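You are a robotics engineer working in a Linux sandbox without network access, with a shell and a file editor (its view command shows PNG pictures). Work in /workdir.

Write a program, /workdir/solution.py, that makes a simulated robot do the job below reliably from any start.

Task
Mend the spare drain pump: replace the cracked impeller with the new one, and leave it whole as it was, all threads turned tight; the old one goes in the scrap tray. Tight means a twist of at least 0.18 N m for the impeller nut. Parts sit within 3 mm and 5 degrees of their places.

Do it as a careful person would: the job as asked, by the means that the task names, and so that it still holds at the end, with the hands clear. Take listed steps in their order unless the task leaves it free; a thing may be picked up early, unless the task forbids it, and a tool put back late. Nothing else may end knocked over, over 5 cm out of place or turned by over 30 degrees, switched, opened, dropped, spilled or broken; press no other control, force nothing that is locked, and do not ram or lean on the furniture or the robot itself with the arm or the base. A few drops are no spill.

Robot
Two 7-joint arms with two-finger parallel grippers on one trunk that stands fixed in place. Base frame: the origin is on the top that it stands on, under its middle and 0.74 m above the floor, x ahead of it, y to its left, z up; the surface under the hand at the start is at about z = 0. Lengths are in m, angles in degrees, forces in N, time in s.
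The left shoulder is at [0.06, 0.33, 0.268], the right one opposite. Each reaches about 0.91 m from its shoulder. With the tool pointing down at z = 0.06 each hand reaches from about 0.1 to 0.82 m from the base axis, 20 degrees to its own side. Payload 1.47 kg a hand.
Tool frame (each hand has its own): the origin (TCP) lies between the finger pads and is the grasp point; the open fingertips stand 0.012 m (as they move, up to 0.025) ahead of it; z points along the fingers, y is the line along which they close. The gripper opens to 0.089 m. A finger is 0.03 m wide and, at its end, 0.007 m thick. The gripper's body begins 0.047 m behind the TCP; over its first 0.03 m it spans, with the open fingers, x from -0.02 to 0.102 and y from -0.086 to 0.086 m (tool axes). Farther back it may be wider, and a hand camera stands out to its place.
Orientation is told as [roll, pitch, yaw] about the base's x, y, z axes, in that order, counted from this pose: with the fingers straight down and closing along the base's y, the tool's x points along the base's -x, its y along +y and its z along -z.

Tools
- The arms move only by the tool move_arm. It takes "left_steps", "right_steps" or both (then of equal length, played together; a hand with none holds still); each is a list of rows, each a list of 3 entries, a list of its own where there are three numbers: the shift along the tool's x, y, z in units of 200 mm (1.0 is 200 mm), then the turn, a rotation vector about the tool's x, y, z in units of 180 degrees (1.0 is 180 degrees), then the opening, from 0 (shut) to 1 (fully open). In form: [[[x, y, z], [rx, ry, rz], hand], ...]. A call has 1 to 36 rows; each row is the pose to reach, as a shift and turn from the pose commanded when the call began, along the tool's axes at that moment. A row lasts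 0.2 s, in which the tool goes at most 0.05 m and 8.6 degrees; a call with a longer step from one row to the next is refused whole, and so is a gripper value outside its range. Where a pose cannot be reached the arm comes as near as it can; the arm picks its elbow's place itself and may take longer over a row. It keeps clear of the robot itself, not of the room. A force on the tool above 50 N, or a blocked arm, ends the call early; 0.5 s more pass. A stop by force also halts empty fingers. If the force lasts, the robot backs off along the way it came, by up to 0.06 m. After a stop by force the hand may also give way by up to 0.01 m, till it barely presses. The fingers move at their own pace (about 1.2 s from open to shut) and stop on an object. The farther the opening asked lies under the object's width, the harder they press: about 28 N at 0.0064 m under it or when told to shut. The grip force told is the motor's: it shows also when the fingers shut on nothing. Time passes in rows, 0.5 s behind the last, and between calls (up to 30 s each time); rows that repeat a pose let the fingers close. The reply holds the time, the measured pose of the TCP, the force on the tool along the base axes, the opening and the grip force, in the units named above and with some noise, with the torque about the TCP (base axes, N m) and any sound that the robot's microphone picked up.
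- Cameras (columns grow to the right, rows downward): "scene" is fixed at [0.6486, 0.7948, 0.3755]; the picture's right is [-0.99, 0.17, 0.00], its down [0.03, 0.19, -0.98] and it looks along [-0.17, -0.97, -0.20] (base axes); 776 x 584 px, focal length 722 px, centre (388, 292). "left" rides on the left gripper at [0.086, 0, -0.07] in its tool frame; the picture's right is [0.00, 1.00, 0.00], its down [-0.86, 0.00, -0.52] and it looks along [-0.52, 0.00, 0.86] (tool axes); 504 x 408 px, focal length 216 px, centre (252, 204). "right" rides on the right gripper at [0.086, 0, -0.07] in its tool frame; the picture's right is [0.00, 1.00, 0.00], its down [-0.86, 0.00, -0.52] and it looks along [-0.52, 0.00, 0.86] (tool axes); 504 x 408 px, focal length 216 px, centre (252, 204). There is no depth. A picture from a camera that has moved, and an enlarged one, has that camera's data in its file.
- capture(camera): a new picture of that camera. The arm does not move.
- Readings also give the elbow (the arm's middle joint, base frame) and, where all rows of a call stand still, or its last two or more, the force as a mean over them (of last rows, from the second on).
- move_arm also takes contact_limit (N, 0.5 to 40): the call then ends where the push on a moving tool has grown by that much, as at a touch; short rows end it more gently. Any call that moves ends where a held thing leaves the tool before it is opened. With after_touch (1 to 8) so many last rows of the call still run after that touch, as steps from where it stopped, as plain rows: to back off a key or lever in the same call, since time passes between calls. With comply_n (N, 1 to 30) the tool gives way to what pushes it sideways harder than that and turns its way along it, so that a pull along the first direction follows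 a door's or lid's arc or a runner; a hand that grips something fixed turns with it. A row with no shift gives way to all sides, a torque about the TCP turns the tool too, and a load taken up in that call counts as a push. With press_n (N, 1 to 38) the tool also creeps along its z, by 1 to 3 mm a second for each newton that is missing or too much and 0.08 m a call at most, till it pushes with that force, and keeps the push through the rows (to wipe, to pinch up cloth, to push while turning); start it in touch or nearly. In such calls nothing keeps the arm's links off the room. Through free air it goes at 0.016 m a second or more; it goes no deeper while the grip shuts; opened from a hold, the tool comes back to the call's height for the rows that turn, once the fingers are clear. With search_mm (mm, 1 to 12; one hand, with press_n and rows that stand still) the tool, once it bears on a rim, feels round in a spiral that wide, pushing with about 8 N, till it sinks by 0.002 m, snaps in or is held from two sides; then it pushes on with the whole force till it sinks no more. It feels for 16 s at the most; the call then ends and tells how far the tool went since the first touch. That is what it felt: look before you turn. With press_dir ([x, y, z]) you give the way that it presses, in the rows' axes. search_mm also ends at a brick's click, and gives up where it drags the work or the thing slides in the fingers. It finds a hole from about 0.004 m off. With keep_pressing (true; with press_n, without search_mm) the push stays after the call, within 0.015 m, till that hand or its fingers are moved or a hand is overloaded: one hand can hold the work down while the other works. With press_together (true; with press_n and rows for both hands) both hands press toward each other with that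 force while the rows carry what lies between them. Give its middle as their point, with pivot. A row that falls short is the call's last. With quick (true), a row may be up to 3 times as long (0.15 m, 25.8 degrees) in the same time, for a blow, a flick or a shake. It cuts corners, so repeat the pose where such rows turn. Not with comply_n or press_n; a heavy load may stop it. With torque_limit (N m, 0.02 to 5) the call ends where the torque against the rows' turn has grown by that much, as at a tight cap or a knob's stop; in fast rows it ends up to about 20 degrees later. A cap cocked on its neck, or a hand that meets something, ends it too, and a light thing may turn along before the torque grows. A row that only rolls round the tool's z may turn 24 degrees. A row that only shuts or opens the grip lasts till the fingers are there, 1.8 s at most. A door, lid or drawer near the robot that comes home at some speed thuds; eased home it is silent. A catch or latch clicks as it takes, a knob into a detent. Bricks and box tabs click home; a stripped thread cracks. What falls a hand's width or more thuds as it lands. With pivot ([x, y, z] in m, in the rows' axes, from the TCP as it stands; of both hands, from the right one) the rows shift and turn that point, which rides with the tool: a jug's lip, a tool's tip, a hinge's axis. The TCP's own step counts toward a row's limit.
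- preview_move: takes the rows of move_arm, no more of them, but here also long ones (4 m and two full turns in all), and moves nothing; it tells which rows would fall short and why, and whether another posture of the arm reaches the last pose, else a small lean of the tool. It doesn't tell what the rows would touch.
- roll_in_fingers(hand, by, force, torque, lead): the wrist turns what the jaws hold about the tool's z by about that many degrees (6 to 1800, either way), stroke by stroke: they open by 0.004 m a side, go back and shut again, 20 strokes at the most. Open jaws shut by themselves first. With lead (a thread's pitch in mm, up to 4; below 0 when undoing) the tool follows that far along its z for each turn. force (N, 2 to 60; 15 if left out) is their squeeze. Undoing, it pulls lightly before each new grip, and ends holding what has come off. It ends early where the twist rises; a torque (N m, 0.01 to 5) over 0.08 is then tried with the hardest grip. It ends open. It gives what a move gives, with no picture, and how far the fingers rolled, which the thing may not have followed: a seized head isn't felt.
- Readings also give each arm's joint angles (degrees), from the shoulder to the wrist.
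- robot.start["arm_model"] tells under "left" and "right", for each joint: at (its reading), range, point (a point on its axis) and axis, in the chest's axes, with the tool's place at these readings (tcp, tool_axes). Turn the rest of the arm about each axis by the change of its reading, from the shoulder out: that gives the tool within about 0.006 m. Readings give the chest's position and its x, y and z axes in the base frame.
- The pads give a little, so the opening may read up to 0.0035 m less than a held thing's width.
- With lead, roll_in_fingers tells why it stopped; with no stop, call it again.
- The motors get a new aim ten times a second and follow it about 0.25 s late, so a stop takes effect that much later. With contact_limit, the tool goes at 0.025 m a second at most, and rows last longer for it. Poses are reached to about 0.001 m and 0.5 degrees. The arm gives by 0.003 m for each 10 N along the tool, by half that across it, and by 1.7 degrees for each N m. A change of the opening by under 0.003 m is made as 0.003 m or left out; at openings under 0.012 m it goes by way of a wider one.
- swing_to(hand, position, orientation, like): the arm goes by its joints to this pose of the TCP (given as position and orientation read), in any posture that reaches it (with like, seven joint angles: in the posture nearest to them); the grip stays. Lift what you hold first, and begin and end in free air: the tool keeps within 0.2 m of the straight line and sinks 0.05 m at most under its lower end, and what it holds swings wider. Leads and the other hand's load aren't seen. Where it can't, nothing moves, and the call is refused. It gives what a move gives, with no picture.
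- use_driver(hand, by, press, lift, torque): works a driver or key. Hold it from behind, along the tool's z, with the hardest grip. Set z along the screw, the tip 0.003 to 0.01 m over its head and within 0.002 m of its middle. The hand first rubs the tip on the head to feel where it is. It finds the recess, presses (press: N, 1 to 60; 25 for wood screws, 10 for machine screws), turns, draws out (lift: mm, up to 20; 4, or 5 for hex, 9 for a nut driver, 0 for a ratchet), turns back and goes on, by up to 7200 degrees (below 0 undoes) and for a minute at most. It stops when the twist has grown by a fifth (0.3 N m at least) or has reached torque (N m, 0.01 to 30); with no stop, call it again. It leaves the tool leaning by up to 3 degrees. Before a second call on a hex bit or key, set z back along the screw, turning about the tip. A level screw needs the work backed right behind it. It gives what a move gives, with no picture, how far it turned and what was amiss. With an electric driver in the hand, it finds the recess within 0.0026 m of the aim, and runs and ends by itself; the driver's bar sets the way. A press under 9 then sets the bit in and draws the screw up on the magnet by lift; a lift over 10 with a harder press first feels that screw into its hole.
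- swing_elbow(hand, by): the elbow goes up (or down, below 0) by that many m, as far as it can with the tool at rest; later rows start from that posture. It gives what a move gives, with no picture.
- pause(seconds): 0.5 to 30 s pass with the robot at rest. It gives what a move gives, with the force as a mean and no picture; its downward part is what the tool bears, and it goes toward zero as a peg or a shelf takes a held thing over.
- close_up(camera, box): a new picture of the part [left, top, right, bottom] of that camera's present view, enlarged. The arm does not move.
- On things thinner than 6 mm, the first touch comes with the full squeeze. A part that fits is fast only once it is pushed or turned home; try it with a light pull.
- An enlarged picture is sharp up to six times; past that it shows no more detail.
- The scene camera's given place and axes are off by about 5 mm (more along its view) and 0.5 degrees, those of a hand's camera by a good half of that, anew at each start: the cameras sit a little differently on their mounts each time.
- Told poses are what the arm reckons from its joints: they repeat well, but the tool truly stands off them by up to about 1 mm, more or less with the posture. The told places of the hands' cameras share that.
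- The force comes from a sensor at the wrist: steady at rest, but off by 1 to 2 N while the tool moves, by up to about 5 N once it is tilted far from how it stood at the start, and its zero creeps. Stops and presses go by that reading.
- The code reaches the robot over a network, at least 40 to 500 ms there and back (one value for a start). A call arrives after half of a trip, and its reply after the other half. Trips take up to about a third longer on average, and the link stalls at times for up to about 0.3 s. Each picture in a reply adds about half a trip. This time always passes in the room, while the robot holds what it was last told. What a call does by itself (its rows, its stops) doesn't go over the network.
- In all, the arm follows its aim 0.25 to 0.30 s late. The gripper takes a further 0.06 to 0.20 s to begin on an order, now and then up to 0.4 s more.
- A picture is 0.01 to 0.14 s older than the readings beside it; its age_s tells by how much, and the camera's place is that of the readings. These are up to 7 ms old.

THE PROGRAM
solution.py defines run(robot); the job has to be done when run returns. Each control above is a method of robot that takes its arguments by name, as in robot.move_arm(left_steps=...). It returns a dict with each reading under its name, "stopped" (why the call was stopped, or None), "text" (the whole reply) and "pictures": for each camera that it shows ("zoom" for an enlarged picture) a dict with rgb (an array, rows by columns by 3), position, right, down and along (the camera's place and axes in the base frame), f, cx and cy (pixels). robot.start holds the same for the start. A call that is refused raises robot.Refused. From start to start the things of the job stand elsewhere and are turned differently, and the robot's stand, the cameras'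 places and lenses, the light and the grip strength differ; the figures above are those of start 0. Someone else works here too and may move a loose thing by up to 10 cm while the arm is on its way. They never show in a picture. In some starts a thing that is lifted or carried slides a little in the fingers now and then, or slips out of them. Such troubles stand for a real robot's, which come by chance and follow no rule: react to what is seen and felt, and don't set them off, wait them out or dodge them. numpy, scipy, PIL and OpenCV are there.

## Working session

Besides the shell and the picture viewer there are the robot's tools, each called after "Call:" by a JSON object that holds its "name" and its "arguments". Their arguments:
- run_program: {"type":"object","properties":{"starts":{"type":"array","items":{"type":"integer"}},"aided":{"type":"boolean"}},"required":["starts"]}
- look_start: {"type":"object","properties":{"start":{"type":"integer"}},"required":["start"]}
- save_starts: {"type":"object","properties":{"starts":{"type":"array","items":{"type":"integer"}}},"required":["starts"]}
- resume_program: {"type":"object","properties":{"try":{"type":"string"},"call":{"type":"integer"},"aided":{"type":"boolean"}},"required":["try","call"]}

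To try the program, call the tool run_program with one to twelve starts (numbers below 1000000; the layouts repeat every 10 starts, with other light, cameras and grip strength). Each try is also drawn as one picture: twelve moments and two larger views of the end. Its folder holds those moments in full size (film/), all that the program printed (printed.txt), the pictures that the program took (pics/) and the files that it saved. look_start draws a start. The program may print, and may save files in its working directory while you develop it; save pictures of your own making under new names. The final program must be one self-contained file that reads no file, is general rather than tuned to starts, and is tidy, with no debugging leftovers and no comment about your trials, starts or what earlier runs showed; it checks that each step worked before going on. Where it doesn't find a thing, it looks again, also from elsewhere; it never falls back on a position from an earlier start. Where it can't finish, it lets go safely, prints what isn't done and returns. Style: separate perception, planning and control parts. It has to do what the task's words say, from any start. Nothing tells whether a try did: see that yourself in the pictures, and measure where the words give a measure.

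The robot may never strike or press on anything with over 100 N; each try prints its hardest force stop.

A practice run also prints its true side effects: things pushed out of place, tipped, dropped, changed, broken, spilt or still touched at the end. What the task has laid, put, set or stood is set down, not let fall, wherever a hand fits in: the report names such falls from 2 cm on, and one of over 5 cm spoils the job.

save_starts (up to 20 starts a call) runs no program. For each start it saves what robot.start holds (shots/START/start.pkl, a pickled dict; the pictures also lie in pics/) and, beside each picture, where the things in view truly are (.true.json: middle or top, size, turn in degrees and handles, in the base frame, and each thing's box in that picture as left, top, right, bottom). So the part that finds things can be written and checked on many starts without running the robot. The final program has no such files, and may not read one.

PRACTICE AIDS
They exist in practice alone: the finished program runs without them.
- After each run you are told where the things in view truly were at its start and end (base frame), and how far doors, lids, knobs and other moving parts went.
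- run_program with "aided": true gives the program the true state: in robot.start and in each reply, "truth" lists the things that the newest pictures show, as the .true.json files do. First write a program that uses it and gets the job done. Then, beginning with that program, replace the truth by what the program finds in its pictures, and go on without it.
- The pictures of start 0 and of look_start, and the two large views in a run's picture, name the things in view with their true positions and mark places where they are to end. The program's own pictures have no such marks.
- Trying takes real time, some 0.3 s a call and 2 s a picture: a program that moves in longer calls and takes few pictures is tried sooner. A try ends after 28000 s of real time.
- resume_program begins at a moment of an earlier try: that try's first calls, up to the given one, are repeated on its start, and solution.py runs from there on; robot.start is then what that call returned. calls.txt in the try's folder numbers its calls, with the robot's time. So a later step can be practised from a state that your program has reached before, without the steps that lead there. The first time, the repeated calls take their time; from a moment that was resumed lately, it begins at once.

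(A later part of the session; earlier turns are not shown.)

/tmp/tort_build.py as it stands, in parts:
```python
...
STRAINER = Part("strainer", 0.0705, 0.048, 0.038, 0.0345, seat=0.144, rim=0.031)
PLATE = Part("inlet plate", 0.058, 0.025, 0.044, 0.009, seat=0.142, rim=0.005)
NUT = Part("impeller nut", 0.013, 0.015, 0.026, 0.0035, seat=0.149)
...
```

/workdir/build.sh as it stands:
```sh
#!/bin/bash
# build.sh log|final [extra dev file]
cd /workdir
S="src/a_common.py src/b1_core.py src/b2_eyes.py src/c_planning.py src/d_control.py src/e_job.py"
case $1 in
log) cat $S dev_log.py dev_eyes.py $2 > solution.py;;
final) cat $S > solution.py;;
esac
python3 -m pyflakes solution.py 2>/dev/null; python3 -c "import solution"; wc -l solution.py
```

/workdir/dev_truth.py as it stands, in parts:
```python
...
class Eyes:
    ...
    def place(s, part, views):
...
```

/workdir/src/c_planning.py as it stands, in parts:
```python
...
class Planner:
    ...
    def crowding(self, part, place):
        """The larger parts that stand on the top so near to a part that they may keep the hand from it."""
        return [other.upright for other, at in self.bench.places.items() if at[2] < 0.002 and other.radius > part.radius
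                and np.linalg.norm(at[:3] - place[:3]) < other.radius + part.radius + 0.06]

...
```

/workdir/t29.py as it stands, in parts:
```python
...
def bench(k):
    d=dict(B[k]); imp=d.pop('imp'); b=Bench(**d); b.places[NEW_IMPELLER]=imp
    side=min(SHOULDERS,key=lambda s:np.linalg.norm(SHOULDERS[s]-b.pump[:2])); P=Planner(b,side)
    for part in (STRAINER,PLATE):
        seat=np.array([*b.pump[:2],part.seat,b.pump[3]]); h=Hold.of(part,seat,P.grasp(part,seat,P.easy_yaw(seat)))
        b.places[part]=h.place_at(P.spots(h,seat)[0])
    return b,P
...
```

```bash
cd /workdir; sed -n 300,600p src/e_job.py
```

```text
            if self.hold.is_square():
                pose = self.travel(self.seating_poses(part, height), 0.025)
                if self.inspect() and self.hold.is_square():
                    pose = min(self.seating_poses(part, height), key=lambda other: abs(other[3] - pose[3]))
                    self.arm.go(pose)
                    return moved(pose, z=-height)
            self.set_aside()
        raise Trouble(f"the {part.name} won't sit square in the fingers")

    def feel_round(self, goal):
        """Feel for the opening under the part; gives the goal, shifted to where the part has got."""
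        self.arm.go(self.arm.pose, press_n=8, search_mm=4)
        self.check_grip()
        position, axes = self.arm.frame()
        middle = position + axes @ self.hold.offset
        pose = self.hold.pose_at(middle, self.arm.measured()[3])
        self.arm.go(pose, step=CREEP, angle=1.0)
        return moved(pose, z=goal[2] - pose[2])

    def wiggle(self, goal, swing):
        """Turn the part to and fro under a light push; gives the goal, turned as the part ends."""
        place = self.hold.place_at(self.arm.pose)
        turns = [self.hold.pose_for(place + [0, 0, 0, k * swing]) for k in (0, 1, -1, 0)]
        self.arm.go(*turns, angle=1.0, press_n=6, torque_limit=0.15)
        self.check_grip()
        return moved(self.arm.pose, z=goal[2] - self.arm.pose[2])

    def goes_home(self, goal, slack=0.004):
        """Lower the held part; true if it gets to its seat, even if it has slid down in the fingers."""
        if self.lower(goal, CREEP) < slack:
            return True
        hold = self.seen_hold()
        return hold is not None and hold.place_at(self.arm.pose)[2] < hold.part.seat + 0.0025

    def ease_in(self, goal):
        """Lower a part to its seat, turning it to and fro or feeling round where it catches; it ends facing as it was meant to."""
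        yaw, swings = goal[3], [5, 0, 10, 0]
        while not self.goes_home(goal):
            if not swings:
                self.put_by(f"the {self.hold.part.name} does not go in")
            swing = swings.pop(0)
            goal = self.wiggle(goal, swing) if swing else self.feel_round(goal)
        if abs(self.arm.pose[3] - yaw) > 1.5:
            self.arm.go(self.hold.pose_at(self.hold.place_at(self.arm.pose), yaw), angle=1.0, torque_limit=0.1)

    def put_by(self, reason):
        """Give up this try: the part is stood aside, to be taken afresh."""
        self.arm.relax()
        self.lift(HOVER)
        self.set_aside()
        raise Trouble(reason)

    def leave_seated(self, part):
        """Let go of a part and see that it sits in its place."""
        seat = self.bench.seat(part)
        self.release(seat)
        for _ in range(2):
            _, seen = self.measure([part], seat)
            if seen is not None:
                self.bench.places[part] = seen
                break
            self.arm.go(moved(self.arm.pose, z=0.02, yaw=np.copysign(70, self.planner.easy_yaw(seat) - self.arm.pose[3])))
        if not self.bench.is_seated(part):
            raise Trouble(f"the {part.name} does not sit in its place")
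        self.bench.places[part] = seat

    # ---- parts that have fallen over

    def turn_over(self):
        """The helper takes the upturned part by its rim, rolls it over and gives it back."""
        fallen, part, helper = self.hold.part, self.hold.part.upright, self.helper
        meeting, roll = for_side(MEETING, self.arm.side), -90.0 * HANDEDNESS[helper.side]
        pose = self.travel([self.hold.pose_at(meeting, meeting[3])], 0.0)
        place, rim_middle = self.hold.place_at(pose), meeting[2] + part.height - part.rim / 2
        opening, stand_off = part.rim + 0.026, 0.05
        pinch = backed(np.array([*meeting[:2], rim_middle, meeting[3], 90.0]), part.radius - 0.02 + tip_reach(part.rim))
        helper.swing(backed(pinch, stand_off), MEETING_JOINTS, roll)
        if helper.nudge(opening) and helper.nudge(opening, stand_off, contact_limit=4) \
                and helper.nudge(0.0, comply_n=4) and abs(helper.width - part.rim) < 0.004:
            above, self.lost_at[part], self.hold = moved(pose, z=0.11), place, None
            self.arm.go(fallen.opening, above)
            helper.nudge(0.0, roll=2 * roll)
            if not self.take_back(part, np.array([*meeting[:2], helper.read("position")[2] - part.rim / 2, meeting[3]])):
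                self.arm.go(above)
                helper.nudge(0.0, roll=-2 * roll)
                self.grip(fallen, place, pose)
        helper.nudge(opening)
        helper.nudge(opening, -stand_off - 0.02)
        self.park_helper()
        if not self.hold:
            raise Trouble(f"the {part.name} slipped from the fingers")

    def take_back(self, part, place):
        """Take a part by its boss from the helper; false if that won't work."""
        yaw = place[3]
        for _ in range(3):
            self.arm.go(FULL_OPENING, backed(self.planner.grasp(part, place, yaw), HOVER))
            _, seen = self.measure([part], place[:4])
            place = place if seen is None else seen
            if self.grip(part, place, self.planner.grasp(part, place, yaw)):
                return True
        return False

    # ---- the nut

    def regrip(self, pose):
        self.arm.go(NUT.width + 0.009, moved(pose, yaw=self.arm.pose[3] - pose[3]), pose, 0.0)
        self.check_grip()

    def is_nut_held_down(self, pose, turn_by=0.0):
        """Pull lightly on the nut, turning it meanwhile if need be; true if the thread holds it."""
        pulled = moved(pose, z=0.0027)
        self.arm.go(pulled, moved(pulled, yaw=turn_by))
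        self.check_grip()
        return self.arm.force[2] < -2.5

    def undo_nut(self):
        pose, easy = self.arm.pose, self.planner.easy_yaw(self.bench.pump)
        for _ in range(18):
            angle = easy + STROKE / 2 - pose[3]
            if not self.is_nut_held_down(pose, angle) and self.arm.go(moved(self.arm.pose, z=0.006), step=CREEP, contact_limit=5):
                return
            pose = moved(pose, z=THREAD_PITCH * angle / 360, yaw=angle - STROKE)
            self.regrip(pose)
        self.release(self.bench.seat(NUT))
        raise Trouble("the nut does not come off")

    def start_nut(self):
        """Set the nut on the stud and turn it till the thread holds it."""
        goal = moved(self.bring(NUT), z=THREAD_LENGTH)
        for count in range(3):
            if self.lower(goal, CREEP) > 0.002 or count:
                goal = self.feel_round(goal)
            place = self.hold.place_at(moved(self.arm.pose, z=-0.0018))
            self.arm.go(*[self.hold.pose_for(place - [0, 0, 0, angle]) for angle in np.linspace(0, STROKE, 33)], torque_limit=0.2)
            if self.is_nut_held_down(np.append(self.arm.measured()[:3], self.arm.pose[3:])):
                return
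            self.arm.go(moved(goal, z=0.008, yaw=self.arm.pose[3] - goal[3]), moved(goal, z=0.008))
        self.put_by("the nut does not take the thread")

    def run_down_nut(self):
        """Turn the nut down the stud, stroke by stroke, till it is tight; gives the turns that it took."""
        start = moved(self.planner.grasp(NUT, self.bench.seat(NUT), self.planner.easy_yaw(self.bench.pump) + STROKE / 2), z=0.001)
        self.hold, turned = Hold.of(NUT, self.bench.seat(NUT), start), STROKE
        while turned < 12 * 360:
            self.regrip(start)
            free = self.arm.go(moved(start, z=-0.0016), moved(start, z=-0.0016, yaw=-STROKE), torque_limit=0.2)
            turned += max(start[3] - self.arm.pose[3], 30)
            if (not free or self.arm.twist > 0.06 or turned > 6 * 360) and self.tighten_nut():
                return turned / 360
        self.release(self.bench.seat(NUT))
        raise Trouble("the nut does not get tight")

    def tighten_nut(self):
        """Turn on in small steps; true once the nut has taken the twist, false if it still runs free."""
        most = 0.0
        for count in range(12):
            self.arm.go(moved(self.arm.pose, yaw=-3), angle=1.5)
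            most = max(most, self.arm.twist)
            if most > 1.6 * TIGHT or (count and most < 0.4 * TIGHT):
                break
        return most > 1.2 * TIGHT

    # ---- the steps

    def sight_strainer(self):
        self.sight_pump(STRAINER)

    def strainer_off(self):
        self.remove(STRAINER)

    def sight_plate(self):
        self.sight_pump(PLATE)

    def plate_off(self):
        self.remove(PLATE)

    def nut_off(self):
        self.remove(NUT)

    def is_scrapped(self):
        return self.bench.in_tray(self.find(OLD_IMPELLER)[1])

    def scrap_impeller(self):
        """If it has fallen into the tray it is taken again and laid down, unless the fingers can't get at it."""
        try:
            self.pick(OLD_IMPELLER)
        except Trouble:
            if self.is_scrapped():
                return
            raise
        self.travel(self.planner.tray_spots(self.hold), 0.12)
        self.eyes.find_tray(self.look())
        self.set_down(self.planner.tray_spots(self.hold))
        self.search(OLD_IMPELLER)
        if not self.is_scrapped():
            raise Trouble("the cracked impeller is not in the tray")

    def fit(self, part):
        self.ease_in(self.bring(part))
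        self.arm.go(self.arm.pose, 0.0, 0.0, press_n=8)
        self.leave_seated(part)

    def fit_impeller(self):
        self.fit(NEW_IMPELLER)

    def fit_nut(self):
        self.start_nut()
        turns = self.run_down_nut()
        self.leave_seated(NUT)
        if turns < 4:
            raise Trouble("the nut got tight too soon")

    def fit_plate(self):
        self.fit(PLATE)

    def fit_strainer(self):
        goal = self.bring(STRAINER)
        self.arm.heard = ""
        self.ease_in(goal)
        for push in (22, 30, 38):
            self.arm.go(self.arm.pose, *[0.0] * 5, press_n=push)
            if "snap" in self.arm.heard:
                break
        else:
            self.arm.go(moved(self.arm.pose, z=-46 * GIVE[2]), step=CREEP * 8)
        self.leave_seated(STRAINER)
        if "snap" not in self.arm.heard:
            raise Trouble("the strainer has not snapped home")

    def withdraw(self):
        """Put down whatever is still held, and take the hand up out of the way."""
        if self.hold and not self.attempt(lambda: self.hold and self.set_down(self.spots(self.hold))):
            place = self.hold.place_at(self.arm.pose) * [1, 1, 0, 1]
            self.lower(self.hold.pose_for(place))
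            self.release(place)
        if self.arm:
            self.arm.go(moved(self.arm.pose, z=max(CEILING - self.arm.pose[2], 0)), FULL_OPENING)

    def steps(self):
        return [("find the things", self.survey),
                ("find the pump's axis", self.sight_strainer),
                ("take off the strainer", self.strainer_off),
                ("find the plate's tab", self.sight_plate),
                ("take off the inlet plate", self.plate_off),
                ("take off the nut", self.nut_off),
                ("put the cracked impeller in the scrap tray", self.scrap_impeller),
                ("fit the new impeller", self.fit_impeller),
                ("tighten the nut", self.fit_nut),
                ("put back the inlet plate", self.fit_plate),
                ("put back the strainer", self.fit_strainer)]

    def attempt(self, step):
        """Try a step till it works; false if it won't. No fault may keep the hand from letting go at the end."""
        for _ in range(2 * TRIES):
            try:
                step()
                return True
            except Exception as trouble:
                print(f"Trouble: {trouble}.")
        return False


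def run(robot):
    job = Job(robot)
    steps = job.steps()
    while steps and job.attempt(steps[0][1]):
        steps.pop(0)
    job.attempt(job.withdraw)
    print("Not done: " + "; ".join(name for name, _ in steps) + "." if steps else "The pump is mended.")
```

```bash
cd /workdir; cat src/d_control.py; cat dev_torture.py; cat dev_log.py
```

```text
# ======================================================================================
# Control: one arm
# ======================================================================================

ROW_LIMIT = 36
FAST, SLOW, CREEP = 0.045, 0.004, 0.0015     # m to a row
GIVE = np.array([0.00015, 0.00015, 0.0003])  # m that the arm gives for each N


class Arm:
    """Moves an arm through poses in the base frame and keeps its latest readings."""

    def __init__(self, robot, side):
        self.robot = robot
        self.side = side
        self.reading = robot.start
        self.heard = ""
        self.tare()
        self.opening = self.width
        self.aim = self.frame()
        self.pose = np.zeros(5)
        self.pose = self.measured() * [1, 1, 1, 1, 0]

    def note(self, reading):
        self.reading = {**self.reading, **reading}
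        self.heard += "".join(line for line in reading["text"].splitlines() if line.startswith("heard"))
        return reading

    def read(self, name):
        return np.array(self.reading[f"{self.side}_{name}"])

    @property
    def width(self):
        return float(self.read("opening"))

    @property
    def force(self):
        return self.read("wrist_force") - self.zero[:3]

    @property
    def twist(self):
        return float(self.read("ft_torque")[2] - self.zero[5])

    @property
    def is_flipped(self):
        """Whether the wrist has turned over, as it may when the hand leans far out."""
        return abs(self.read("joint angles")[4]) > 90

    def tare(self):
        """Take what the wrist feels now, in free air, as no load."""
        self.zero = np.append(self.read("wrist_force"), self.read("ft_torque"))

    def holds(self, part):
        return part.is_held_at(self.width) and "left the tool" not in (self.reading["stopped"] or "")

    def frame(self):
        """The tool's position and axes, as read."""
        axes = Rotation.from_euler("xyz", self.read("orientation"), degrees=True).as_matrix() @ FINGERS_DOWN
        return self.read("position"), axes

    def measured(self):
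        position, axes = self.frame()
        yaw = self.pose[3] + wrap(bearing(axes[:, 1]) - 90 - self.pose[3])
        level = tool_axes([0, 0, 0, yaw, 0])
        return np.array([*position, yaw, np.degrees(np.arctan2(axes[:, 2] @ level[:, 0], axes[:, 2] @ level[:, 2]))])

    def steps(self, stops, step=FAST, angle=None):
        """(pose, opening) for each row. A stop is a pose, or an opening; till the first pose the hand stays as it is."""
        pose, opening, steps, moving = self.pose, self.opening, [], False
        for stop in stops:
            if np.isscalar(stop):
                opening = stop
                steps.append((pose if moving else None, opening))
                continue
            change = stop - pose
            if moving and not change.any():
                continue
            rolls = np.abs(change[:3]).max() < 1e-9 and pose[4] == stop[4] == 0
            count = int(np.ceil(max(np.linalg.norm(change[:3]) / step,
                                    np.hypot(*change[3:]) / (angle or (23.5 if rolls else 7.5)), 1)))
            steps += [(pose + change * k / count, opening) for k in range(0 if rolls and not moving else 1, count + 1)]
            pose, moving = stop, True
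        return steps

    def rows(self, steps):
        """The rows of one call: shifts and turns from the pose that the arm now aims at."""
        position, axes = self.aim
        rows, last = [], np.zeros(3)
        for pose, opening in steps:
            shift = vector = np.zeros(3)
            if pose is not None:
                shift = axes.T @ (pose[:3] - position) / 0.2
                vector = Rotation.from_matrix(axes.T @ tool_axes(pose)).as_rotvec() / np.pi
                if np.linalg.norm(vector - last) > 1:
                    vector = vector - 2 * vector / np.linalg.norm(vector)
            last = vector
            rows.append([shift.tolist(), vector.tolist(), float(np.clip(opening / FULL_OPENING, 0, 1))])
        return rows

    def calls(self, steps):
        """The steps in lots that fit one call and turn the hand by less than a whole turn."""
        lot, start = [], self.pose
        for pose, opening in steps:
            if len(lot) == ROW_LIMIT or (pose is not None and abs(pose[3] - start[3]) > 270):
                yield lot
                lot, start = [(self.pose, self.opening)], self.pose
            lot.append((pose, opening))
        yield lot

    def take_in(self, reading, steps, pressed):
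        """Note the reply to a call, and where the arm aims after it; true if all of its rows were done."""
        stopped = self.note(reading)["stopped"] or "out of reach" * ("out of reach" in reading["text"])
        position, axes = self.frame()
        has_moved = steps[-1][0] is not None
        steps = [(self.pose if pose is None else pose, opening) for pose, opening in steps]
        yaw = self.measured()[3]
        self.pose, self.opening = steps[-1] if not stopped else min(
            steps[::-1], key=lambda step: np.linalg.norm(step[0][:3] - position) + 1e-4 * abs(wrap(step[0][3] - yaw)))
        if "row's line" in stopped:
            self.pose = moved(self.pose, z=position[2] - self.pose[2])
        elif stopped or pressed:
            self.aim = position - self.force * GIVE * (not stopped), axes
            off = self.measured() - self.pose
            self.pose = self.pose + np.where(np.abs(off) > [0.001, 0.001, 0.0, 0.5, 1.0], off, 0.0)
            return not stopped
        aim = (self.pose[:3], tool_axes(self.pose)) if has_moved else self.aim
        share = 0.4 if not stopped and np.linalg.norm(self.force) < 2.5 and abs(self.twist) < 0.06 else 0.0
        off = Rotation.from_matrix(axes @ aim[1].T).as_rotvec()
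        self.aim = aim[0] + share * (position - aim[0]), Rotation.from_rotvec(share * off).as_matrix() @ aim[1]
        return not stopped

    def go(self, *stops, step=FAST, angle=None, **options):
        """Go through the stops; false if something ended the move early."""
        for steps in self.calls(self.steps(stops, step, angle)):
            reading = self.robot.move_arm(**{f"{self.side}_steps": self.rows(steps)}, **options)
            if not self.take_in(reading, steps, "press_n" in options):
                return False
        return True

    def feel(self):
        self.note(self.robot.pause(seconds=0.5))

    def relax(self):
        """Stop pushing on whatever the hand bears on."""
        for _ in range(3):
            if np.linalg.norm(self.force) > 4.0:
                self.go(np.append(self.measured()[:3], self.pose[3:]), step=SLOW)

    def can_reach(self, poses):
        steps = [(pose, self.opening) for pose in between([self.pose, *poses], 0.2, 90.0)[1:]]
        try:
            return "every row is in reach" in self.robot.preview_move(**{f"{self.side}_steps": self.rows(steps)})["text"]
        except self.robot.Refused:
            return False

    def swing(self, pose, joints, roll=0.0):
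        """Go to a pose by the joints, in the posture nearest to the given one."""
        orientation = Rotation.from_matrix(tool_axes(pose, roll) @ FINGERS_DOWN).as_euler("xyz", degrees=True)
        self.reading = self.robot.swing_to(hand=self.side, position=pose[:3].tolist(),
                                           orientation=orientation.tolist(), like=[float(q) for q in joints])
        self.aim, self.pose = self.frame(), pose
        self.pose = np.append(self.measured()[:4], pose[4])

    def unwind(self):
        """Swing into the usual posture, from free air just under the ready pose."""
        stages = straightening(np.sign(self.read("joint angles")[4])) if self.is_flipped else []
        for pose, joints in [*stages, (READY, READY_JOINTS)]:
            self.swing(for_side(pose, self.side), joints)

    def nudge(self, opening, ahead=0.0, roll=0.0, **options):
        """Set the opening, then go along the fingers or roll about them; false if something ended the move early."""
        count = int(np.ceil(max(abs(ahead) / 0.01, abs(roll) / 12, 8 * ("comply_n" in options))))
        rows = [[[0.0, 0.0, share * ahead / 0.2], [0.0, 0.0, share * roll / 180], opening / FULL_OPENING]
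                for share in np.linspace(0, 1, count + 1).tolist()]
        self.opening = opening
        return not self.note(self.robot.move_arm(**{f"{self.side}_steps": rows}, **options))["stopped"]

    def roll_wrist(self, angle):
        """Turn the last joint alone, so that the arm sweeps over nothing."""
        joints = self.read("joint angles") + np.append(np.zeros(6), angle)
        self.swing(moved(self.pose, yaw=angle * HANDEDNESS[self.side]), joints)

    def raise_elbow(self):
        """Bring the elbow back up if it has wandered to a side."""
        reach = self.read("position")[:2] - SHOULDERS[self.side]
        if abs(heading(bearing(reach) + 90) @ (self.read("elbow")[:2] - SHOULDERS[self.side])) > 0.08:
            self.reading = self.robot.swing_elbow(hand=self.side, by=0.3)

    def picture(self, point=None, radius=None):
        """The hand camera's whole view, or a close-up of the ball round a point."""
        frame = None if point is None else close_up_frame(self.measured(), point, radius)
        if frame:
            return self.note(self.robot.close_up(camera=self.side, box=frame))["pictures"]["zoom"]
        return self.note(self.robot.capture(camera=self.side))["pictures"][self.side]


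def close_up_frame(pose, point, radius):
    """The part of a hand camera's picture that holds the ball round a point, if that is worth enlarging."""
    seen = turn("y", 31.0) @ (tool_axes(pose).T @ (point[:3] - pose[:3]) - [0.086, 0.0, -0.07])
    if seen[2] < radius:
        return None
    size = np.array([504.0, 408.0])
    middle = size / 2 + 216.0 * np.array([seen[1], -seen[0]]) / seen[2]
    half = np.maximum(216.0 * radius / seen[2], 36.0) * size / size[1]
    if half[1] > 180:
        return None
    middle = np.clip(middle, half, size - half)
    return [int(v) for v in (*np.ceil(middle - half), *np.floor(middle + half))]

# ---- practice only: let parts go on their way, to exercise the recovery
DROPS = _DROPS_
_travel, _go = Job.travel, Arm.go


def _drop_travel(job, poses, above=HOVER, opening=None):
    if not hasattr(job, 'rng'):
        job.rng = np.random.default_rng(int(job.robot.start['pictures']['scene']['rgb'].sum()))
        job.todo = DROPS(job.rng); job.carries = {}
        print('!! plan', {k.name: v for k, v in job.todo.items()})
    part = job.hold and job.hold.part
    if part in job.todo and len(poses):
        job.carries[part] = job.carries.get(part, 0) + 1
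        if job.carries[part] >= job.todo[part][0]:
            want = job.todo.pop(part)[1]
            def go(*stops, **kw):
                arm = job.arm; del arm.go
                steps = arm.steps(stops)
                d = np.array([np.linalg.norm(p[:2] - job.bench.pump[:2]) for p, _ in steps]); k = int(np.argmin(np.abs(d - want)))
                print(f'!! drop {part.name} d {d[k]:.2f} z {steps[k][0][2]:.2f}')
                steps = [(p, o if i <= k else part.width + 0.03) for i, (p, o) in enumerate(steps) if i <= k or i <= k + 5 and p[2] >= steps[k][0][2] - 0.02]
                steps.append((steps[-1][0], part.width + 0.03))
                for lot in arm.calls(steps):
                    arm.take_in(job.robot.move_arm(**{f"{arm.side}_steps": arm.rows(lot)}), lot, False)
                return False
            job.arm.go = go
    return _travel(job, poses, above, opening)


Job.travel = _drop_travel


# ---------------------------------------------------------------- development only
import pickle as _pickle, time as _time, sys as _sys
np.set_printoptions(precision=4, suppress=True, linewidth=200)


class Logged:
    def __init__(s, robot):
        s._r = robot; s.start = robot.start; s.Refused = robot.Refused; s.n = 0; s.truth = robot.start.get('truth'); s.time = 0

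    def __getattr__(s, name):
        f = getattr(s._r, name)
        def call(**kw):
            fr = _sys._getframe(1); who = []
            while fr and len(who) < 3:
                if fr.f_code.co_name not in ('go', 'attempt', 'run', '_run', '<listcomp>', 'picture', 'look', 'look_at', 'wrapped', '<module>'): who.append(fr.f_code.co_name)
                fr = fr.f_back
            who = '<'.join(who[:3])
            try:
                r = f(**kw)
            except s.Refused as e:
                print('   REFUSED', name, who, str(e)[:200]); raise
            s.n += 1
            if r.get('pictures'):
                s.truth = r.get('truth')
                for p in r['pictures'].values(): p['truth'] = r.get('truth'); p['n'] = s.n
                return r
            if name == 'preview_move':
                if 'every row' not in r['text']: print(f'{s.n:3d} preview', r['text'][:230].replace('\n', ' '))
                return r
            hands = [kw['hand']] if 'hand' in kw else [h for h in ('left', 'right') if h + '_steps' in kw]
            extra = [l[:150] for l in r['text'].split('\n') if not l.startswith(('left_', 'right_', 'chest', 'time_s', 'stopped in', 'stops so', 'truth')) and 'joints allow' not in l]
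            opts = {k: v for k, v in kw.items() if not k.endswith('_steps') and k not in ('hand', 'position', 'orientation', 'like', 'by')}
            for h in hands:
                print(f"{s.n:3d} {r.get('time_s')} {h[0]} {who}", len(kw.get(h + '_steps', [])), *[f'{k[:7]}={v}' for k, v in opts.items()],
                      'p', *r[h + '_position'], 'o', *r[h + '_orientation'], 'F', *r[h + '_wrist_force'], 'Tz', r[h + '_ft_torque'][2], 'w', r[h + '_opening'], 'g', r[h + '_finger_force'],
                      'q', *[round(a) for a in r[h + '_joint angles']], 'ez', round(r[h + '_elbow'][2], 2), '|', (r['stopped'] or '')[:110], *extra)
            s.time = r.get('time_s')
            return r
        return call


_VIEWS = []
_plain_run = run
_plain_attempt = Job.attempt


def _attempt(self, step):
    print(f'=== {getattr(step, "__name__", "move_away")} call {self.robot.n} t {self.robot.time}')
    return _plain_attempt(self, step)


Job.attempt = _attempt


def run(robot):
    import io, contextlib, traceback
    buf = io.StringIO(); logged = Logged(robot)
    try:
        with contextlib.redirect_stdout(buf):
            try:
                _plain_run(logged)
            except Exception:
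                traceback.print_exc(file=buf); print('Trouble: CRASH', traceback.format_exc()[-300:])
    finally:
        _pickle.dump(_VIEWS, open('views.pkl', 'wb'))
        open('log.txt', 'w').write(buf.getvalue())
        step = last = n = ''
        for line in buf.getvalue().split('\n'):
            if line.startswith('==='): step = line.split()[1]
            if line[:4].strip().isdigit(): n = line.split()[0]
            if line.startswith(('Trouble', 'Not done', 'The pump', '!!')) and line != last: print(step, n, line[:330]); last = line
```

```bash
cd /workdir; cat > dev_crowd.py <<'EOF'

# ---- practice only: stand the nut near a larger part and treat it as out of reach there
_spots, _grasps = Planner.spots, Planner.grasps


def _near_spots(planner, hold, start):
    poses = _spots(planner, hold, start)
    if hold.part is NUT and not getattr(planner, 'done', False):
        planner.done = True
        other = planner.bench.places[STRAINER if int(1e4 * planner.bench.pump[0]) % 2 else PLATE]
        room = planner.bench.room
        keep = np.linalg.norm(room[:, :2] - other[:2], axis=1) < 0.128
        planner.bench.room = room[keep]
        near = _spots(planner, hold, other)
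        planner.bench.room = room
        print('!! near spots', len(near))
        return near + poses
    return poses


def _no_grasps(planner, part, place):
    if part is NUT and place[2] < 0.01 and planner.crowding(part, place):
        print('!! crowded by', [p.name for p in planner.crowding(part, place)])
        return []
    return _grasps(planner, part, place)


Planner.spots, Planner.grasps = _near_spots, _no_grasps
EOF
./build.sh log dev_crowd.py
```

```text
2084 solution.py
```

Call:
{"name": "run_program", "arguments": {"starts": [170,171,174,177,198,123], "aided": false}}

```text
start 170: the program ran to its end; ended at 735 s after 405 calls; force stops 0; side effects: none; picture: runs/065_start170/film.png
truly, at the start (base frame, m): new impeller middle [0.531, 0.046, 0.012], turned -113.0 degrees; inlet plate middle [0.424, -0.13, 0.155], turned 90.0 degrees; pump strainer middle [0.42, -0.13, 0.168], turned 90.0 degrees; scrap tray inside top [0.374, 0.104, 0.004], turned 99.0 degrees; scrap tray middle [0.374, 0.104, 0.014], turned 99.0 degrees; drain pump leaflet middle [0.177, 0.009, 0.133], turned 90.0 degrees
truly, at the end (base frame, m): new impeller middle [0.42, -0.13, 0.137], turned -89.0 degrees; inlet plate middle [0.574, -0.301, 0.013], turned 65.0 degrees; impeller nut middle [0.333, -0.432, 0.008], turned -96.0 degrees; pump strainer middle [0.42, -0.359, 0.024], turned 55.0 degrees; cracked impeller middle [0.371, 0.103, 0.016], turned 112.0 degrees; scrap tray inside top [0.374, 0.104, 0.004], turned 99.0 degrees; small green t-shirt middle [0.374, 0.634, 0.002], its own corners (two of the hem, then the upper outer ends) [[0.624, 0.497, 0.002], [0.584, 0.828, 0.002], [0.229, 0.871, 0.003], [0.291, 0.37, 0.003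]], the middle of its top edge [0.173, 0.609, 0.002], 100% lying open
nut_off 98 !! near spots 6
fit_impeller 133 Trouble: the fingers missed the new impeller.
fit_nut 157 !! crowded by ['strainer']
move_away 176 Trouble: no fitting pose is in reach.
move_away 176 !! crowded by ['strainer']
move_away 196 Trouble: no fitting pose is in reach.
move_away 202 !! crowded by ['strainer']
move_away 222 Trouble: no fitting pose is in reach.
move_away 228 !! crowded by ['strainer']
move_away 248 Trouble: no fitting pose is in reach.
move_away 254 !! crowded by ['strainer']
move_away 274 Trouble: no fitting pose is in reach.
move_away 280 !! crowded by ['strainer']
move_away 300 Trouble: no fitting pose is in reach.
move_away 306 !! crowded by ['strainer']
move_away 326 Trouble: no fitting pose is in reach.
move_away 332 !! crowded by ['strainer']
move_away 352 Trouble: no fitting pose is in reach.
move_away 358 !! crowded by ['strainer']
move_away 378 Trouble: no fitting pose is in reach.
move_away 384 !! crowded by ['strainer']
move_away 404 Trouble: no fitting pose is in reach.
withdraw 405 Not done: tighten the nut; put back the inlet plate; put back the strainer.

start 171: the program ran to its end; ended at 604 s after 268 calls; force stops 0; side effects: none; picture: runs/065_start171/film.png
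truly, at the start (base frame, m): new impeller middle [0.05, -0.121, 0.012], turned -70.0 degrees; pump strainer middle [0.13, 0.08, 0.168], turned -90.0 degrees; scrap tray inside top [0.23, -0.119, 0.004], turned -82.0 degrees; drain pump leaflet middle [0.452, -0.12, 0.133], turned -97.0 degrees; scrap tray middle [0.23, -0.119, 0.014], turned -82.0 degrees
truly, at the end (base frame, m): inlet plate middle [0.127, 0.079, 0.155], turned -91.0 degrees; impeller nut middle [0.13, 0.08, 0.157], turned -28.0 degrees; pump strainer middle [0.13, 0.08, 0.168], turned -91.0 degrees; cracked impeller middle [0.23, -0.119, 0.016], turned -54.0 degrees; scrap tray inside top [0.23, -0.119, 0.004], turned -82.0 degrees
nut_off 104 !! near spots 4
fit_nut 168 !! crowded by ['inlet plate']
move_away 187 Trouble: no fitting pose is in reach.
withdraw 268 The pump is mended.

start 174: the program ran to its end; ended at 784 s after 416 calls; force stops 0; side effects: none; picture: runs/065_start174/film.png
truly, at the start (base frame, m): new impeller middle [0.003, -0.203, 0.012], turned 77.0 degrees; inlet plate middle [0.126, 0.03, 0.155], turned -90.0 degrees; pump strainer middle [0.13, 0.03, 0.168], turned -90.0 degrees; scrap tray inside top [0.205, -0.215, 0.004], turned -105.0 degrees; drain pump leaflet middle [0.433, -0.209, 0.133], turned -85.0 degrees
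truly, at the end (base frame, m): new impeller middle [0.13, 0.03, 0.137], turned -90.0 degrees; inlet plate middle [0.392, 0.281, 0.013], turned 18.0 degrees; impeller nut middle [0.508, 0.256, 0.008], turned -24.0 degrees; pump strainer middle [0.33, 0.12, 0.024], turned -51.0 degrees; cracked impeller middle [0.205, -0.215, 0.016], turned -84.0 degrees; scrap tray inside top [0.205, -0.215, 0.004], turned -105.0 degrees
nut_off 102 !! near spots 6
fit_nut 162 !! crowded by ['inlet plate']
move_away 181 Trouble: no fitting pose is in reach.
move_away 187 !! crowded by ['inlet plate']
move_away 207 Trouble: no fitting pose is in reach.
move_away 213 !! crowded by ['inlet plate']
move_away 233 Trouble: no fitting pose is in reach.
move_away 239 !! crowded by ['inlet plate']
move_away 259 Trouble: no fitting pose is in reach.
move_away 265 !! crowded by ['inlet plate']
move_away 285 Trouble: no fitting pose is in reach.
move_away 291 !! crowded by ['inlet plate']
move_away 311 Trouble: no fitting pose is in reach.
move_away 317 !! crowded by ['inlet plate']
move_away 337 Trouble: no fitting pose is in reach.
move_away 343 !! crowded by ['inlet plate']
move_away 363 Trouble: no fitting pose is in reach.
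move_away 369 !! crowded by ['inlet plate']
move_away 389 Trouble: no fitting pose is in reach.
move_away 395 !! crowded by ['inlet plate']
move_away 415 Trouble: no fitting pose is in reach.
withdraw 416 Not done: tighten the nut; put back the inlet plate; put back the strainer.

start 177: the program ran to its end; ended at 622 s after 358 calls; force stops 0; side effects: none; picture: runs/065_start177/film.png
truly, at the start (base frame, m): new impeller middle [0.071, -0.195, 0.012], turned -12.0 degrees; pump strainer middle [0.13, 0.08, 0.168], turned -90.0 degrees; scrap tray inside top [0.205, -0.183, 0.004], turned -87.0 degrees; drain pump leaflet middle [0.438, -0.146, 0.133], turned -80.0 degrees; scrap tray middle [0.205, -0.183, 0.014], turned -87.0 degrees
truly, at the end (base frame, m): new impeller middle [0.13, 0.08, 0.137], turned -89.0 degrees; inlet plate middle [0.422, 0.326, 0.013], turned 24.0 degrees; impeller nut middle [0.448, 0.166, 0.008], turned -34.0 degrees; pump strainer middle [0.329, 0.18, 0.024], turned -48.0 degrees; cracked impeller middle [0.205, -0.184, 0.016], turned -59.0 degrees; scrap tray inside top [0.205, -0.183, 0.004], turned -87.0 degrees
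nut_off 104 !! near spots 2
fit_nut 154 !! crowded by ['strainer']
move_away 173 Trouble: no fitting pose is in reach.
move_away 173 !! crowded by ['strainer']
move_away 193 Trouble: no fitting pose is in reach.
move_away 193 !! crowded by ['strainer']
move_away 213 Trouble: no fitting pose is in reach.
move_away 213 !! crowded by ['strainer']
move_away 233 Trouble: no fitting pose is in reach.
move_away 233 !! crowded by ['strainer']
move_away 253 Trouble: no fitting pose is in reach.
move_away 253 !! crowded by ['strainer']
move_away 273 Trouble: no fitting pose is in reach.
move_away 273 !! crowded by ['strainer']
move_away 293 Trouble: no fitting pose is in reach.
move_away 293 !! crowded by ['strainer']
move_away 313 Trouble: no fitting pose is in reach.
move_away 313 !! crowded by ['strainer']
move_away 334 Trouble: no fitting pose is in reach.
move_away 334 !! crowded by ['strainer']
move_away 357 Trouble: no fitting pose is in reach.
withdraw 358 Not done: tighten the nut; put back the inlet plate; put back the strainer.

start 198: the program ran to its end; ended at 975 s after 449 calls; force stops 0; side effects: none; picture: runs/065_start198/film.png
truly, at the start (base frame, m): new impeller middle [0.08, -0.2, 0.012], turned -50.0 degrees; pump strainer middle [0.13, 0.03, 0.168], turned -90.0 degrees; scrap tray inside top [0.257, -0.187, 0.004], turned -121.0 degrees; drain pump leaflet middle [0.476, -0.176, 0.133], turned -93.0 degrees; scrap tray middle [0.257, -0.187, 0.014], turned -121.0 degrees
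truly, at the end (base frame, m): inlet plate middle [0.126, 0.03, 0.155], turned -90.0 degrees; pump strainer middle [0.13, 0.03, 0.168], turned -91.0 degrees; cracked impeller middle [0.256, -0.186, 0.016], turned -75.0 degrees; scrap tray inside top [0.257, -0.187, 0.004], turned -121.0 degrees
plate_off 71 Trouble: the inlet plate slipped from the fingers.
nut_off 134 !! near spots 5
fit_nut 179 !! crowded by ['inlet plate']
move_away 198 Trouble: no fitting pose is in reach.
move_away 202 !! crowded by ['inlet plate']
move_away 222 Trouble: no fitting pose is in reach.
move_away 228 !! crowded by ['inlet plate']
move_away 248 Trouble: no fitting pose is in reach.
move_away 252 !! crowded by ['inlet plate']
move_away 272 Trouble: no fitting pose is in reach.
move_away 277 !! crowded by ['inlet plate']
move_away 297 Trouble: no fitting pose is in reach.
move_away 301 !! crowded by ['inlet plate']
move_away 321 Trouble: no fitting pose is in reach.
move_away 327 !! crowded by ['inlet plate']
move_away 354 Trouble: no fitting pose is in reach.
withdraw 449 The pump is mended.

start 123: the program ran to its end; ended at 789 s after 403 calls; force stops 0; side effects: none; picture: runs/065_start123/film.png
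truly, at the start (base frame, m): new impeller middle [0.046, -0.228, 0.012], turned 91.0 degrees; pump strainer middle [0.13, 0.08, 0.168], turned -90.0 degrees; scrap tray inside top [0.201, -0.1, 0.004], turned -89.0 degrees; drain pump leaflet middle [0.438, -0.05, 0.133], turned -101.0 degrees; scrap tray middle [0.201, -0.1, 0.014], turned -89.0 degrees
truly, at the end (base frame, m): new impeller middle [0.13, 0.08, 0.137], turned 89.0 degrees; inlet plate middle [0.298, 0.145, 0.013], turned -13.0 degrees; impeller nut middle [0.448, 0.285, 0.008], turned -21.0 degrees; pump strainer middle [0.329, 0.315, 0.024], turned -16.0 degrees; cracked impeller middle [0.202, -0.1, 0.016], turned -56.0 degrees; scrap tray inside top [0.201, -0.1, 0.004], turned -89.0 degrees
nut_off 103 !! near spots 5
fit_nut 193 !! crowded by ['strainer']
move_away 212 Trouble: no fitting pose is in reach.
move_away 212 !! crowded by ['strainer']
move_away 232 Trouble: no fitting pose is in reach.
move_away 232 !! crowded by ['strainer']
move_away 252 Trouble: no fitting pose is in reach.
move_away 252 !! crowded by ['strainer']
move_away 272 Trouble: no fitting pose is in reach.
move_away 272 !! crowded by ['strainer']
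move_away 292 Trouble: no fitting pose is in reach.
move_away 292 !! crowded by ['strainer']
move_away 312 Trouble: no fitting pose is in reach.
move_away 312 !! crowded by ['strainer']
move_away 325 Trouble: the strainer slipped from the fingers.
move_away 342 Trouble: no fitting pose is in reach.
move_away 342 !! crowded by ['strainer']
move_away 362 Trouble: no fitting pose is in reach.
move_away 362 !! crowded by ['strainer']
move_away 382 Trouble: no fitting pose is in reach.
move_away 382 !! crowded by ['strainer']
move_away 402 Trouble: no fitting pose is in reach.
withdraw 403 Not done: tighten the nut; put back the inlet plate; put back the strainer.
```

```bash
cd /workdir; grep -n "release\|===\|!!" runs/065_start177/log.txt | cut -c1-150 | sed -n 1,40p; echo; grep -n "release\|===\|!!" runs/065_start174/log.txt | cut -c1-150 | sed -n 1,36p
```

```text
1:=== survey call 0 t 0
10:=== sight_strainer call 15 t 33.3
18:=== strainer_off call 29 t 46.2
31: 44 71.1 l release<set_down<set_aside 3 p 0.3298 0.1797 0.1185 o 0.2 0.1 150.7 F 0.3 -0.2 0.3 Tz 0.0 w 0.0604 g 0.1 q 32 -22 -4 158 -2 44 1 ez 0.56
32:=== sight_plate call 44 t 71.1
41:=== plate_off call 59 t 87.3
54: 74 112.5 l release<set_down<set_aside 3 p 0.4195 0.3302 0.0925 o 0.1 0.0 179.9 F 0.1 -0.3 0.0 Tz -0.01 w 0.066 g 0.1 q 9 -7 -10 150 -2 37 1 ez 0.5
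55:=== nut_off call 74 t 112.5
86:!! near spots 2
91:111 221.4 l release<set_down<set_aside 3 p 0.4472 0.1658 0.0879 o 0.0 0.1 156.9 F -0.2 -0.6 -0.2 Tz -0.01 w 0.0484 g 0.1 q 14 4 9 138 -1 38 1 ez 0.
92:=== scrap_impeller call 111 t 221.4
108:130 248.9 l release<set_down<scrap_impeller 3 p 0.2052 -0.1834 0.104 o -0.1 -0.1 135.8 F 0.0 -0.4 -0.1 Tz 0.0 w 0.0484 g 0.1 q 60 21 16 112 -8 48 
111:=== fit_impeller call 132 t 248.9
129:153 299.8 l relax<release<leave_seated 1 p 0.13 0.0799 0.1653 o 0.3 0.1 174.3 F 0.8 -0.6 2.6 Tz 0.0 w 0.0268 g 28.2 q 84 -41 -10 162 -7 58 75 ez 0
130:154 302.6 l release<leave_seated<fit 3 p 0.1301 0.0807 0.2237 o 0.0 0.1 174.3 F -0.1 -0.7 -0.1 Tz 0.0 w 0.0484 g 0.0 q 84 -44 -8 154 -6 70 75 ez 0
132:=== fit_nut call 155 t 302.6
133:!! crowded by ['strainer']
136:=== move_away call 158 t 309.0
149:173 329.5 l release<set_down<move_away 3 p 0.3295 0.1651 0.1184 o -0.1 0.3 148.5 F 0.1 -0.6 -0.3 Tz 0.0 w 0.0604 g 0.1 q 16 -21 17 157 8 43 -6 ez 
153:!! crowded by ['strainer']
156:=== move_away call 178 t 337.9
169:193 358.6 l release<set_down<move_away 3 p 0.3295 0.165 0.1179 o 0.0 0.2 148.6 F 0.1 -0.5 -0.3 Tz -0.02 w 0.0604 g 0.1 q 15 -21 18 157 9 43 -7 ez 
173:!! crowded by ['strainer']
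176:=== move_away call 198 t 367.3
189:213 388.8 l release<set_down<move_away 3 p 0.3299 0.1653 0.1187 o 0.0 -0.1 148.5 F 0.4 -0.9 -0.3 Tz -0.02 w 0.0604 g 0.1 q 14 -21 18 156 9 44 -7 e
193:!! crowded by ['strainer']
196:=== move_away call 218 t 399.0
209:233 419.9 l release<set_down<move_away 3 p 0.3292 0.1652 0.1184 o 0.0 0.2 148.5 F 0.0 -0.6 -0.5 Tz -0.01 w 0.0604 g 0.0 q 14 -21 19 157 10 44 -7 e
213:!! crowded by ['strainer']
216:=== move_away call 238 t 430.6
229:253 452.8 l release<set_down<move_away 3 p 0.3291 0.1649 0.1185 o -0.1 0.0 148.6 F 0.4 -0.5 -0.2 Tz -0.01 w 0.0604 g 0.1 q 15 -21 18 157 9 44 -7 e
233:!! crowded by ['strainer']
236:=== move_away call 258 t 462.6
249:273 484.1 l release<set_down<move_away 3 p 0.329 0.1655 0.1191 o 0.1 0.0 148.5 F 0.4 -0.8 0.0 Tz -0.02 w 0.0604 g 0.1 q 14 -21 18 157 10 44 -7 ez 
253:!! crowded by ['strainer']
256:=== move_away call 278 t 494.8
269:293 516.4 l release<set_down<move_away 3 p 0.3292 0.166 0.1188 o 0.1 0.1 148.4 F 0.3 -0.9 -0.5 Tz -0.01 w 0.0604 g 0.0 q 14 -21 18 157 10 44 -8 ez
273:!! crowded by ['strainer']
276:=== move_away call 298 t 526.5
289:313 548.6 l release<set_down<move_away 3 p 0.3293 0.1651 0.1176 o 0.2 -0.2 148.5 F 0.3 -0.5 -0.9 Tz -0.01 w 0.0604 g 0.1 q 14 -21 18 156 10 44 -7 

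1:=== survey call 0 t 0
10:=== sight_strainer call 15 t 31.3
18:=== strainer_off call 29 t 43.5
31: 44 66.3 l release<set_down<set_aside 3 p 0.3305 0.1192 0.1189 o 0.1 0.2 142.1 F 0.3 -0.2 -0.5 Tz -0.01 w 0.0601 g 0.1 q 50 -15 -13 152 -5 43 3 ez 
32:=== sight_plate call 44 t 66.3
41:=== plate_off call 59 t 81.4
54: 74 105.9 l release<set_down<set_aside 3 p 0.3884 0.2855 0.092 o 0.0 0.2 172.2 F -0.2 0.0 0.2 Tz -0.01 w 0.0659 g 0.1 q 35 -14 -29 156 -11 38 8 ez 
55:=== nut_off call 74 t 105.9
84:!! near spots 6
89:109 213.5 l release<set_down<set_aside 3 p 0.506 0.2554 0.0929 o 0.1 -0.1 170.8 F -0.2 -0.1 0.2 Tz -0.01 w 0.0482 g 0.1 q 26 9 -17 131 4 41 -3 ez 0
90:=== scrap_impeller call 109 t 213.5
105:127 238.4 l release<set_down<scrap_impeller 3 p 0.2048 -0.2139 0.1043 o -0.1 0.0 105.0 F 0.0 -0.1 0.3 Tz -0.01 w 0.0475 g 0.2 q 63 26 14 104 -8 51
108:=== fit_impeller call 129 t 238.4
137:161 295.1 l relax<release<leave_seated 1 p 0.1298 0.0297 0.1656 o 0.1 0.4 117.4 F 0.5 -0.6 2.3 Tz -0.02 w 0.0274 g 27.7 q 60 -29 17 154 10 54 6 ez
138:162 296.8 l release<leave_seated<fit 3 p 0.1294 0.0303 0.225 o -0.4 0.5 117.4 F -0.4 -0.2 0.3 Tz -0.03 w 0.0479 g 0.0 q 59 -34 16 147 9 66 6 ez 0.
140:=== fit_nut call 163 t 296.8
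141:!! crowded by ['inlet plate']
144:=== move_away call 166 t 301.9
157:181 321.8 l release<set_down<move_away 3 p 0.3893 0.285 0.0919 o 0.1 -0.1 172.0 F -0.4 0.3 -0.1 Tz -0.02 w 0.0659 g 0.1 q 4 -12 4 155 2 37 -2 ez 0
166:!! crowded by ['inlet plate']
169:=== move_away call 192 t 350.0
182:207 369.0 l release<set_down<move_away 3 p 0.3897 0.2849 0.0917 o 0.0 0.2 172.2 F 0.1 0.2 0.3 Tz -0.03 w 0.0659 g 0.2 q 3 -12 5 156 2 37 -1 ez 0.5
191:!! crowded by ['inlet plate']
194:=== move_away call 218 t 400.8
207:233 420.7 l release<set_down<move_away 3 p 0.3898 0.2854 0.0916 o -0.1 0.1 172.3 F 0.1 -0.1 0.4 Tz -0.02 w 0.0659 g 0.0 q 3 -12 5 155 2 37 -1 ez 0
216:!! crowded by ['inlet plate']
219:=== move_away call 244 t 455.3
232:259 474.5 l release<set_down<move_away 3 p 0.3906 0.285 0.0922 o 0.1 0.0 172.4 F 0.5 0.2 0.7 Tz 0.0 w 0.0659 g 0.0 q 3 -12 5 155 2 37 -1 ez 0.56 |
241:!! crowded by ['inlet plate']
244:=== move_away call 270 t 508.5
257:285 527.9 l release<set_down<move_away 3 p 0.3896 0.2846 0.0921 o 0.0 0.1 172.3 F -0.2 0.6 0.5 Tz -0.02 w 0.0659 g 0.2 q 2 -12 6 155 2 37 -1 ez 0.
266:!! crowded by ['inlet plate']
269:=== move_away call 296 t 559.6
282:311 578.9 l release<set_down<move_away 3 p 0.3885 0.2846 0.0921 o -0.4 0.0 171.9 F 0.1 0.3 0.4 Tz -0.01 w 0.0659 g 0.0 q 2 -13 6 156 2 37 -1 ez 0.
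291:!! crowded by ['inlet plate']
294:=== move_away call 322 t 606.6
```

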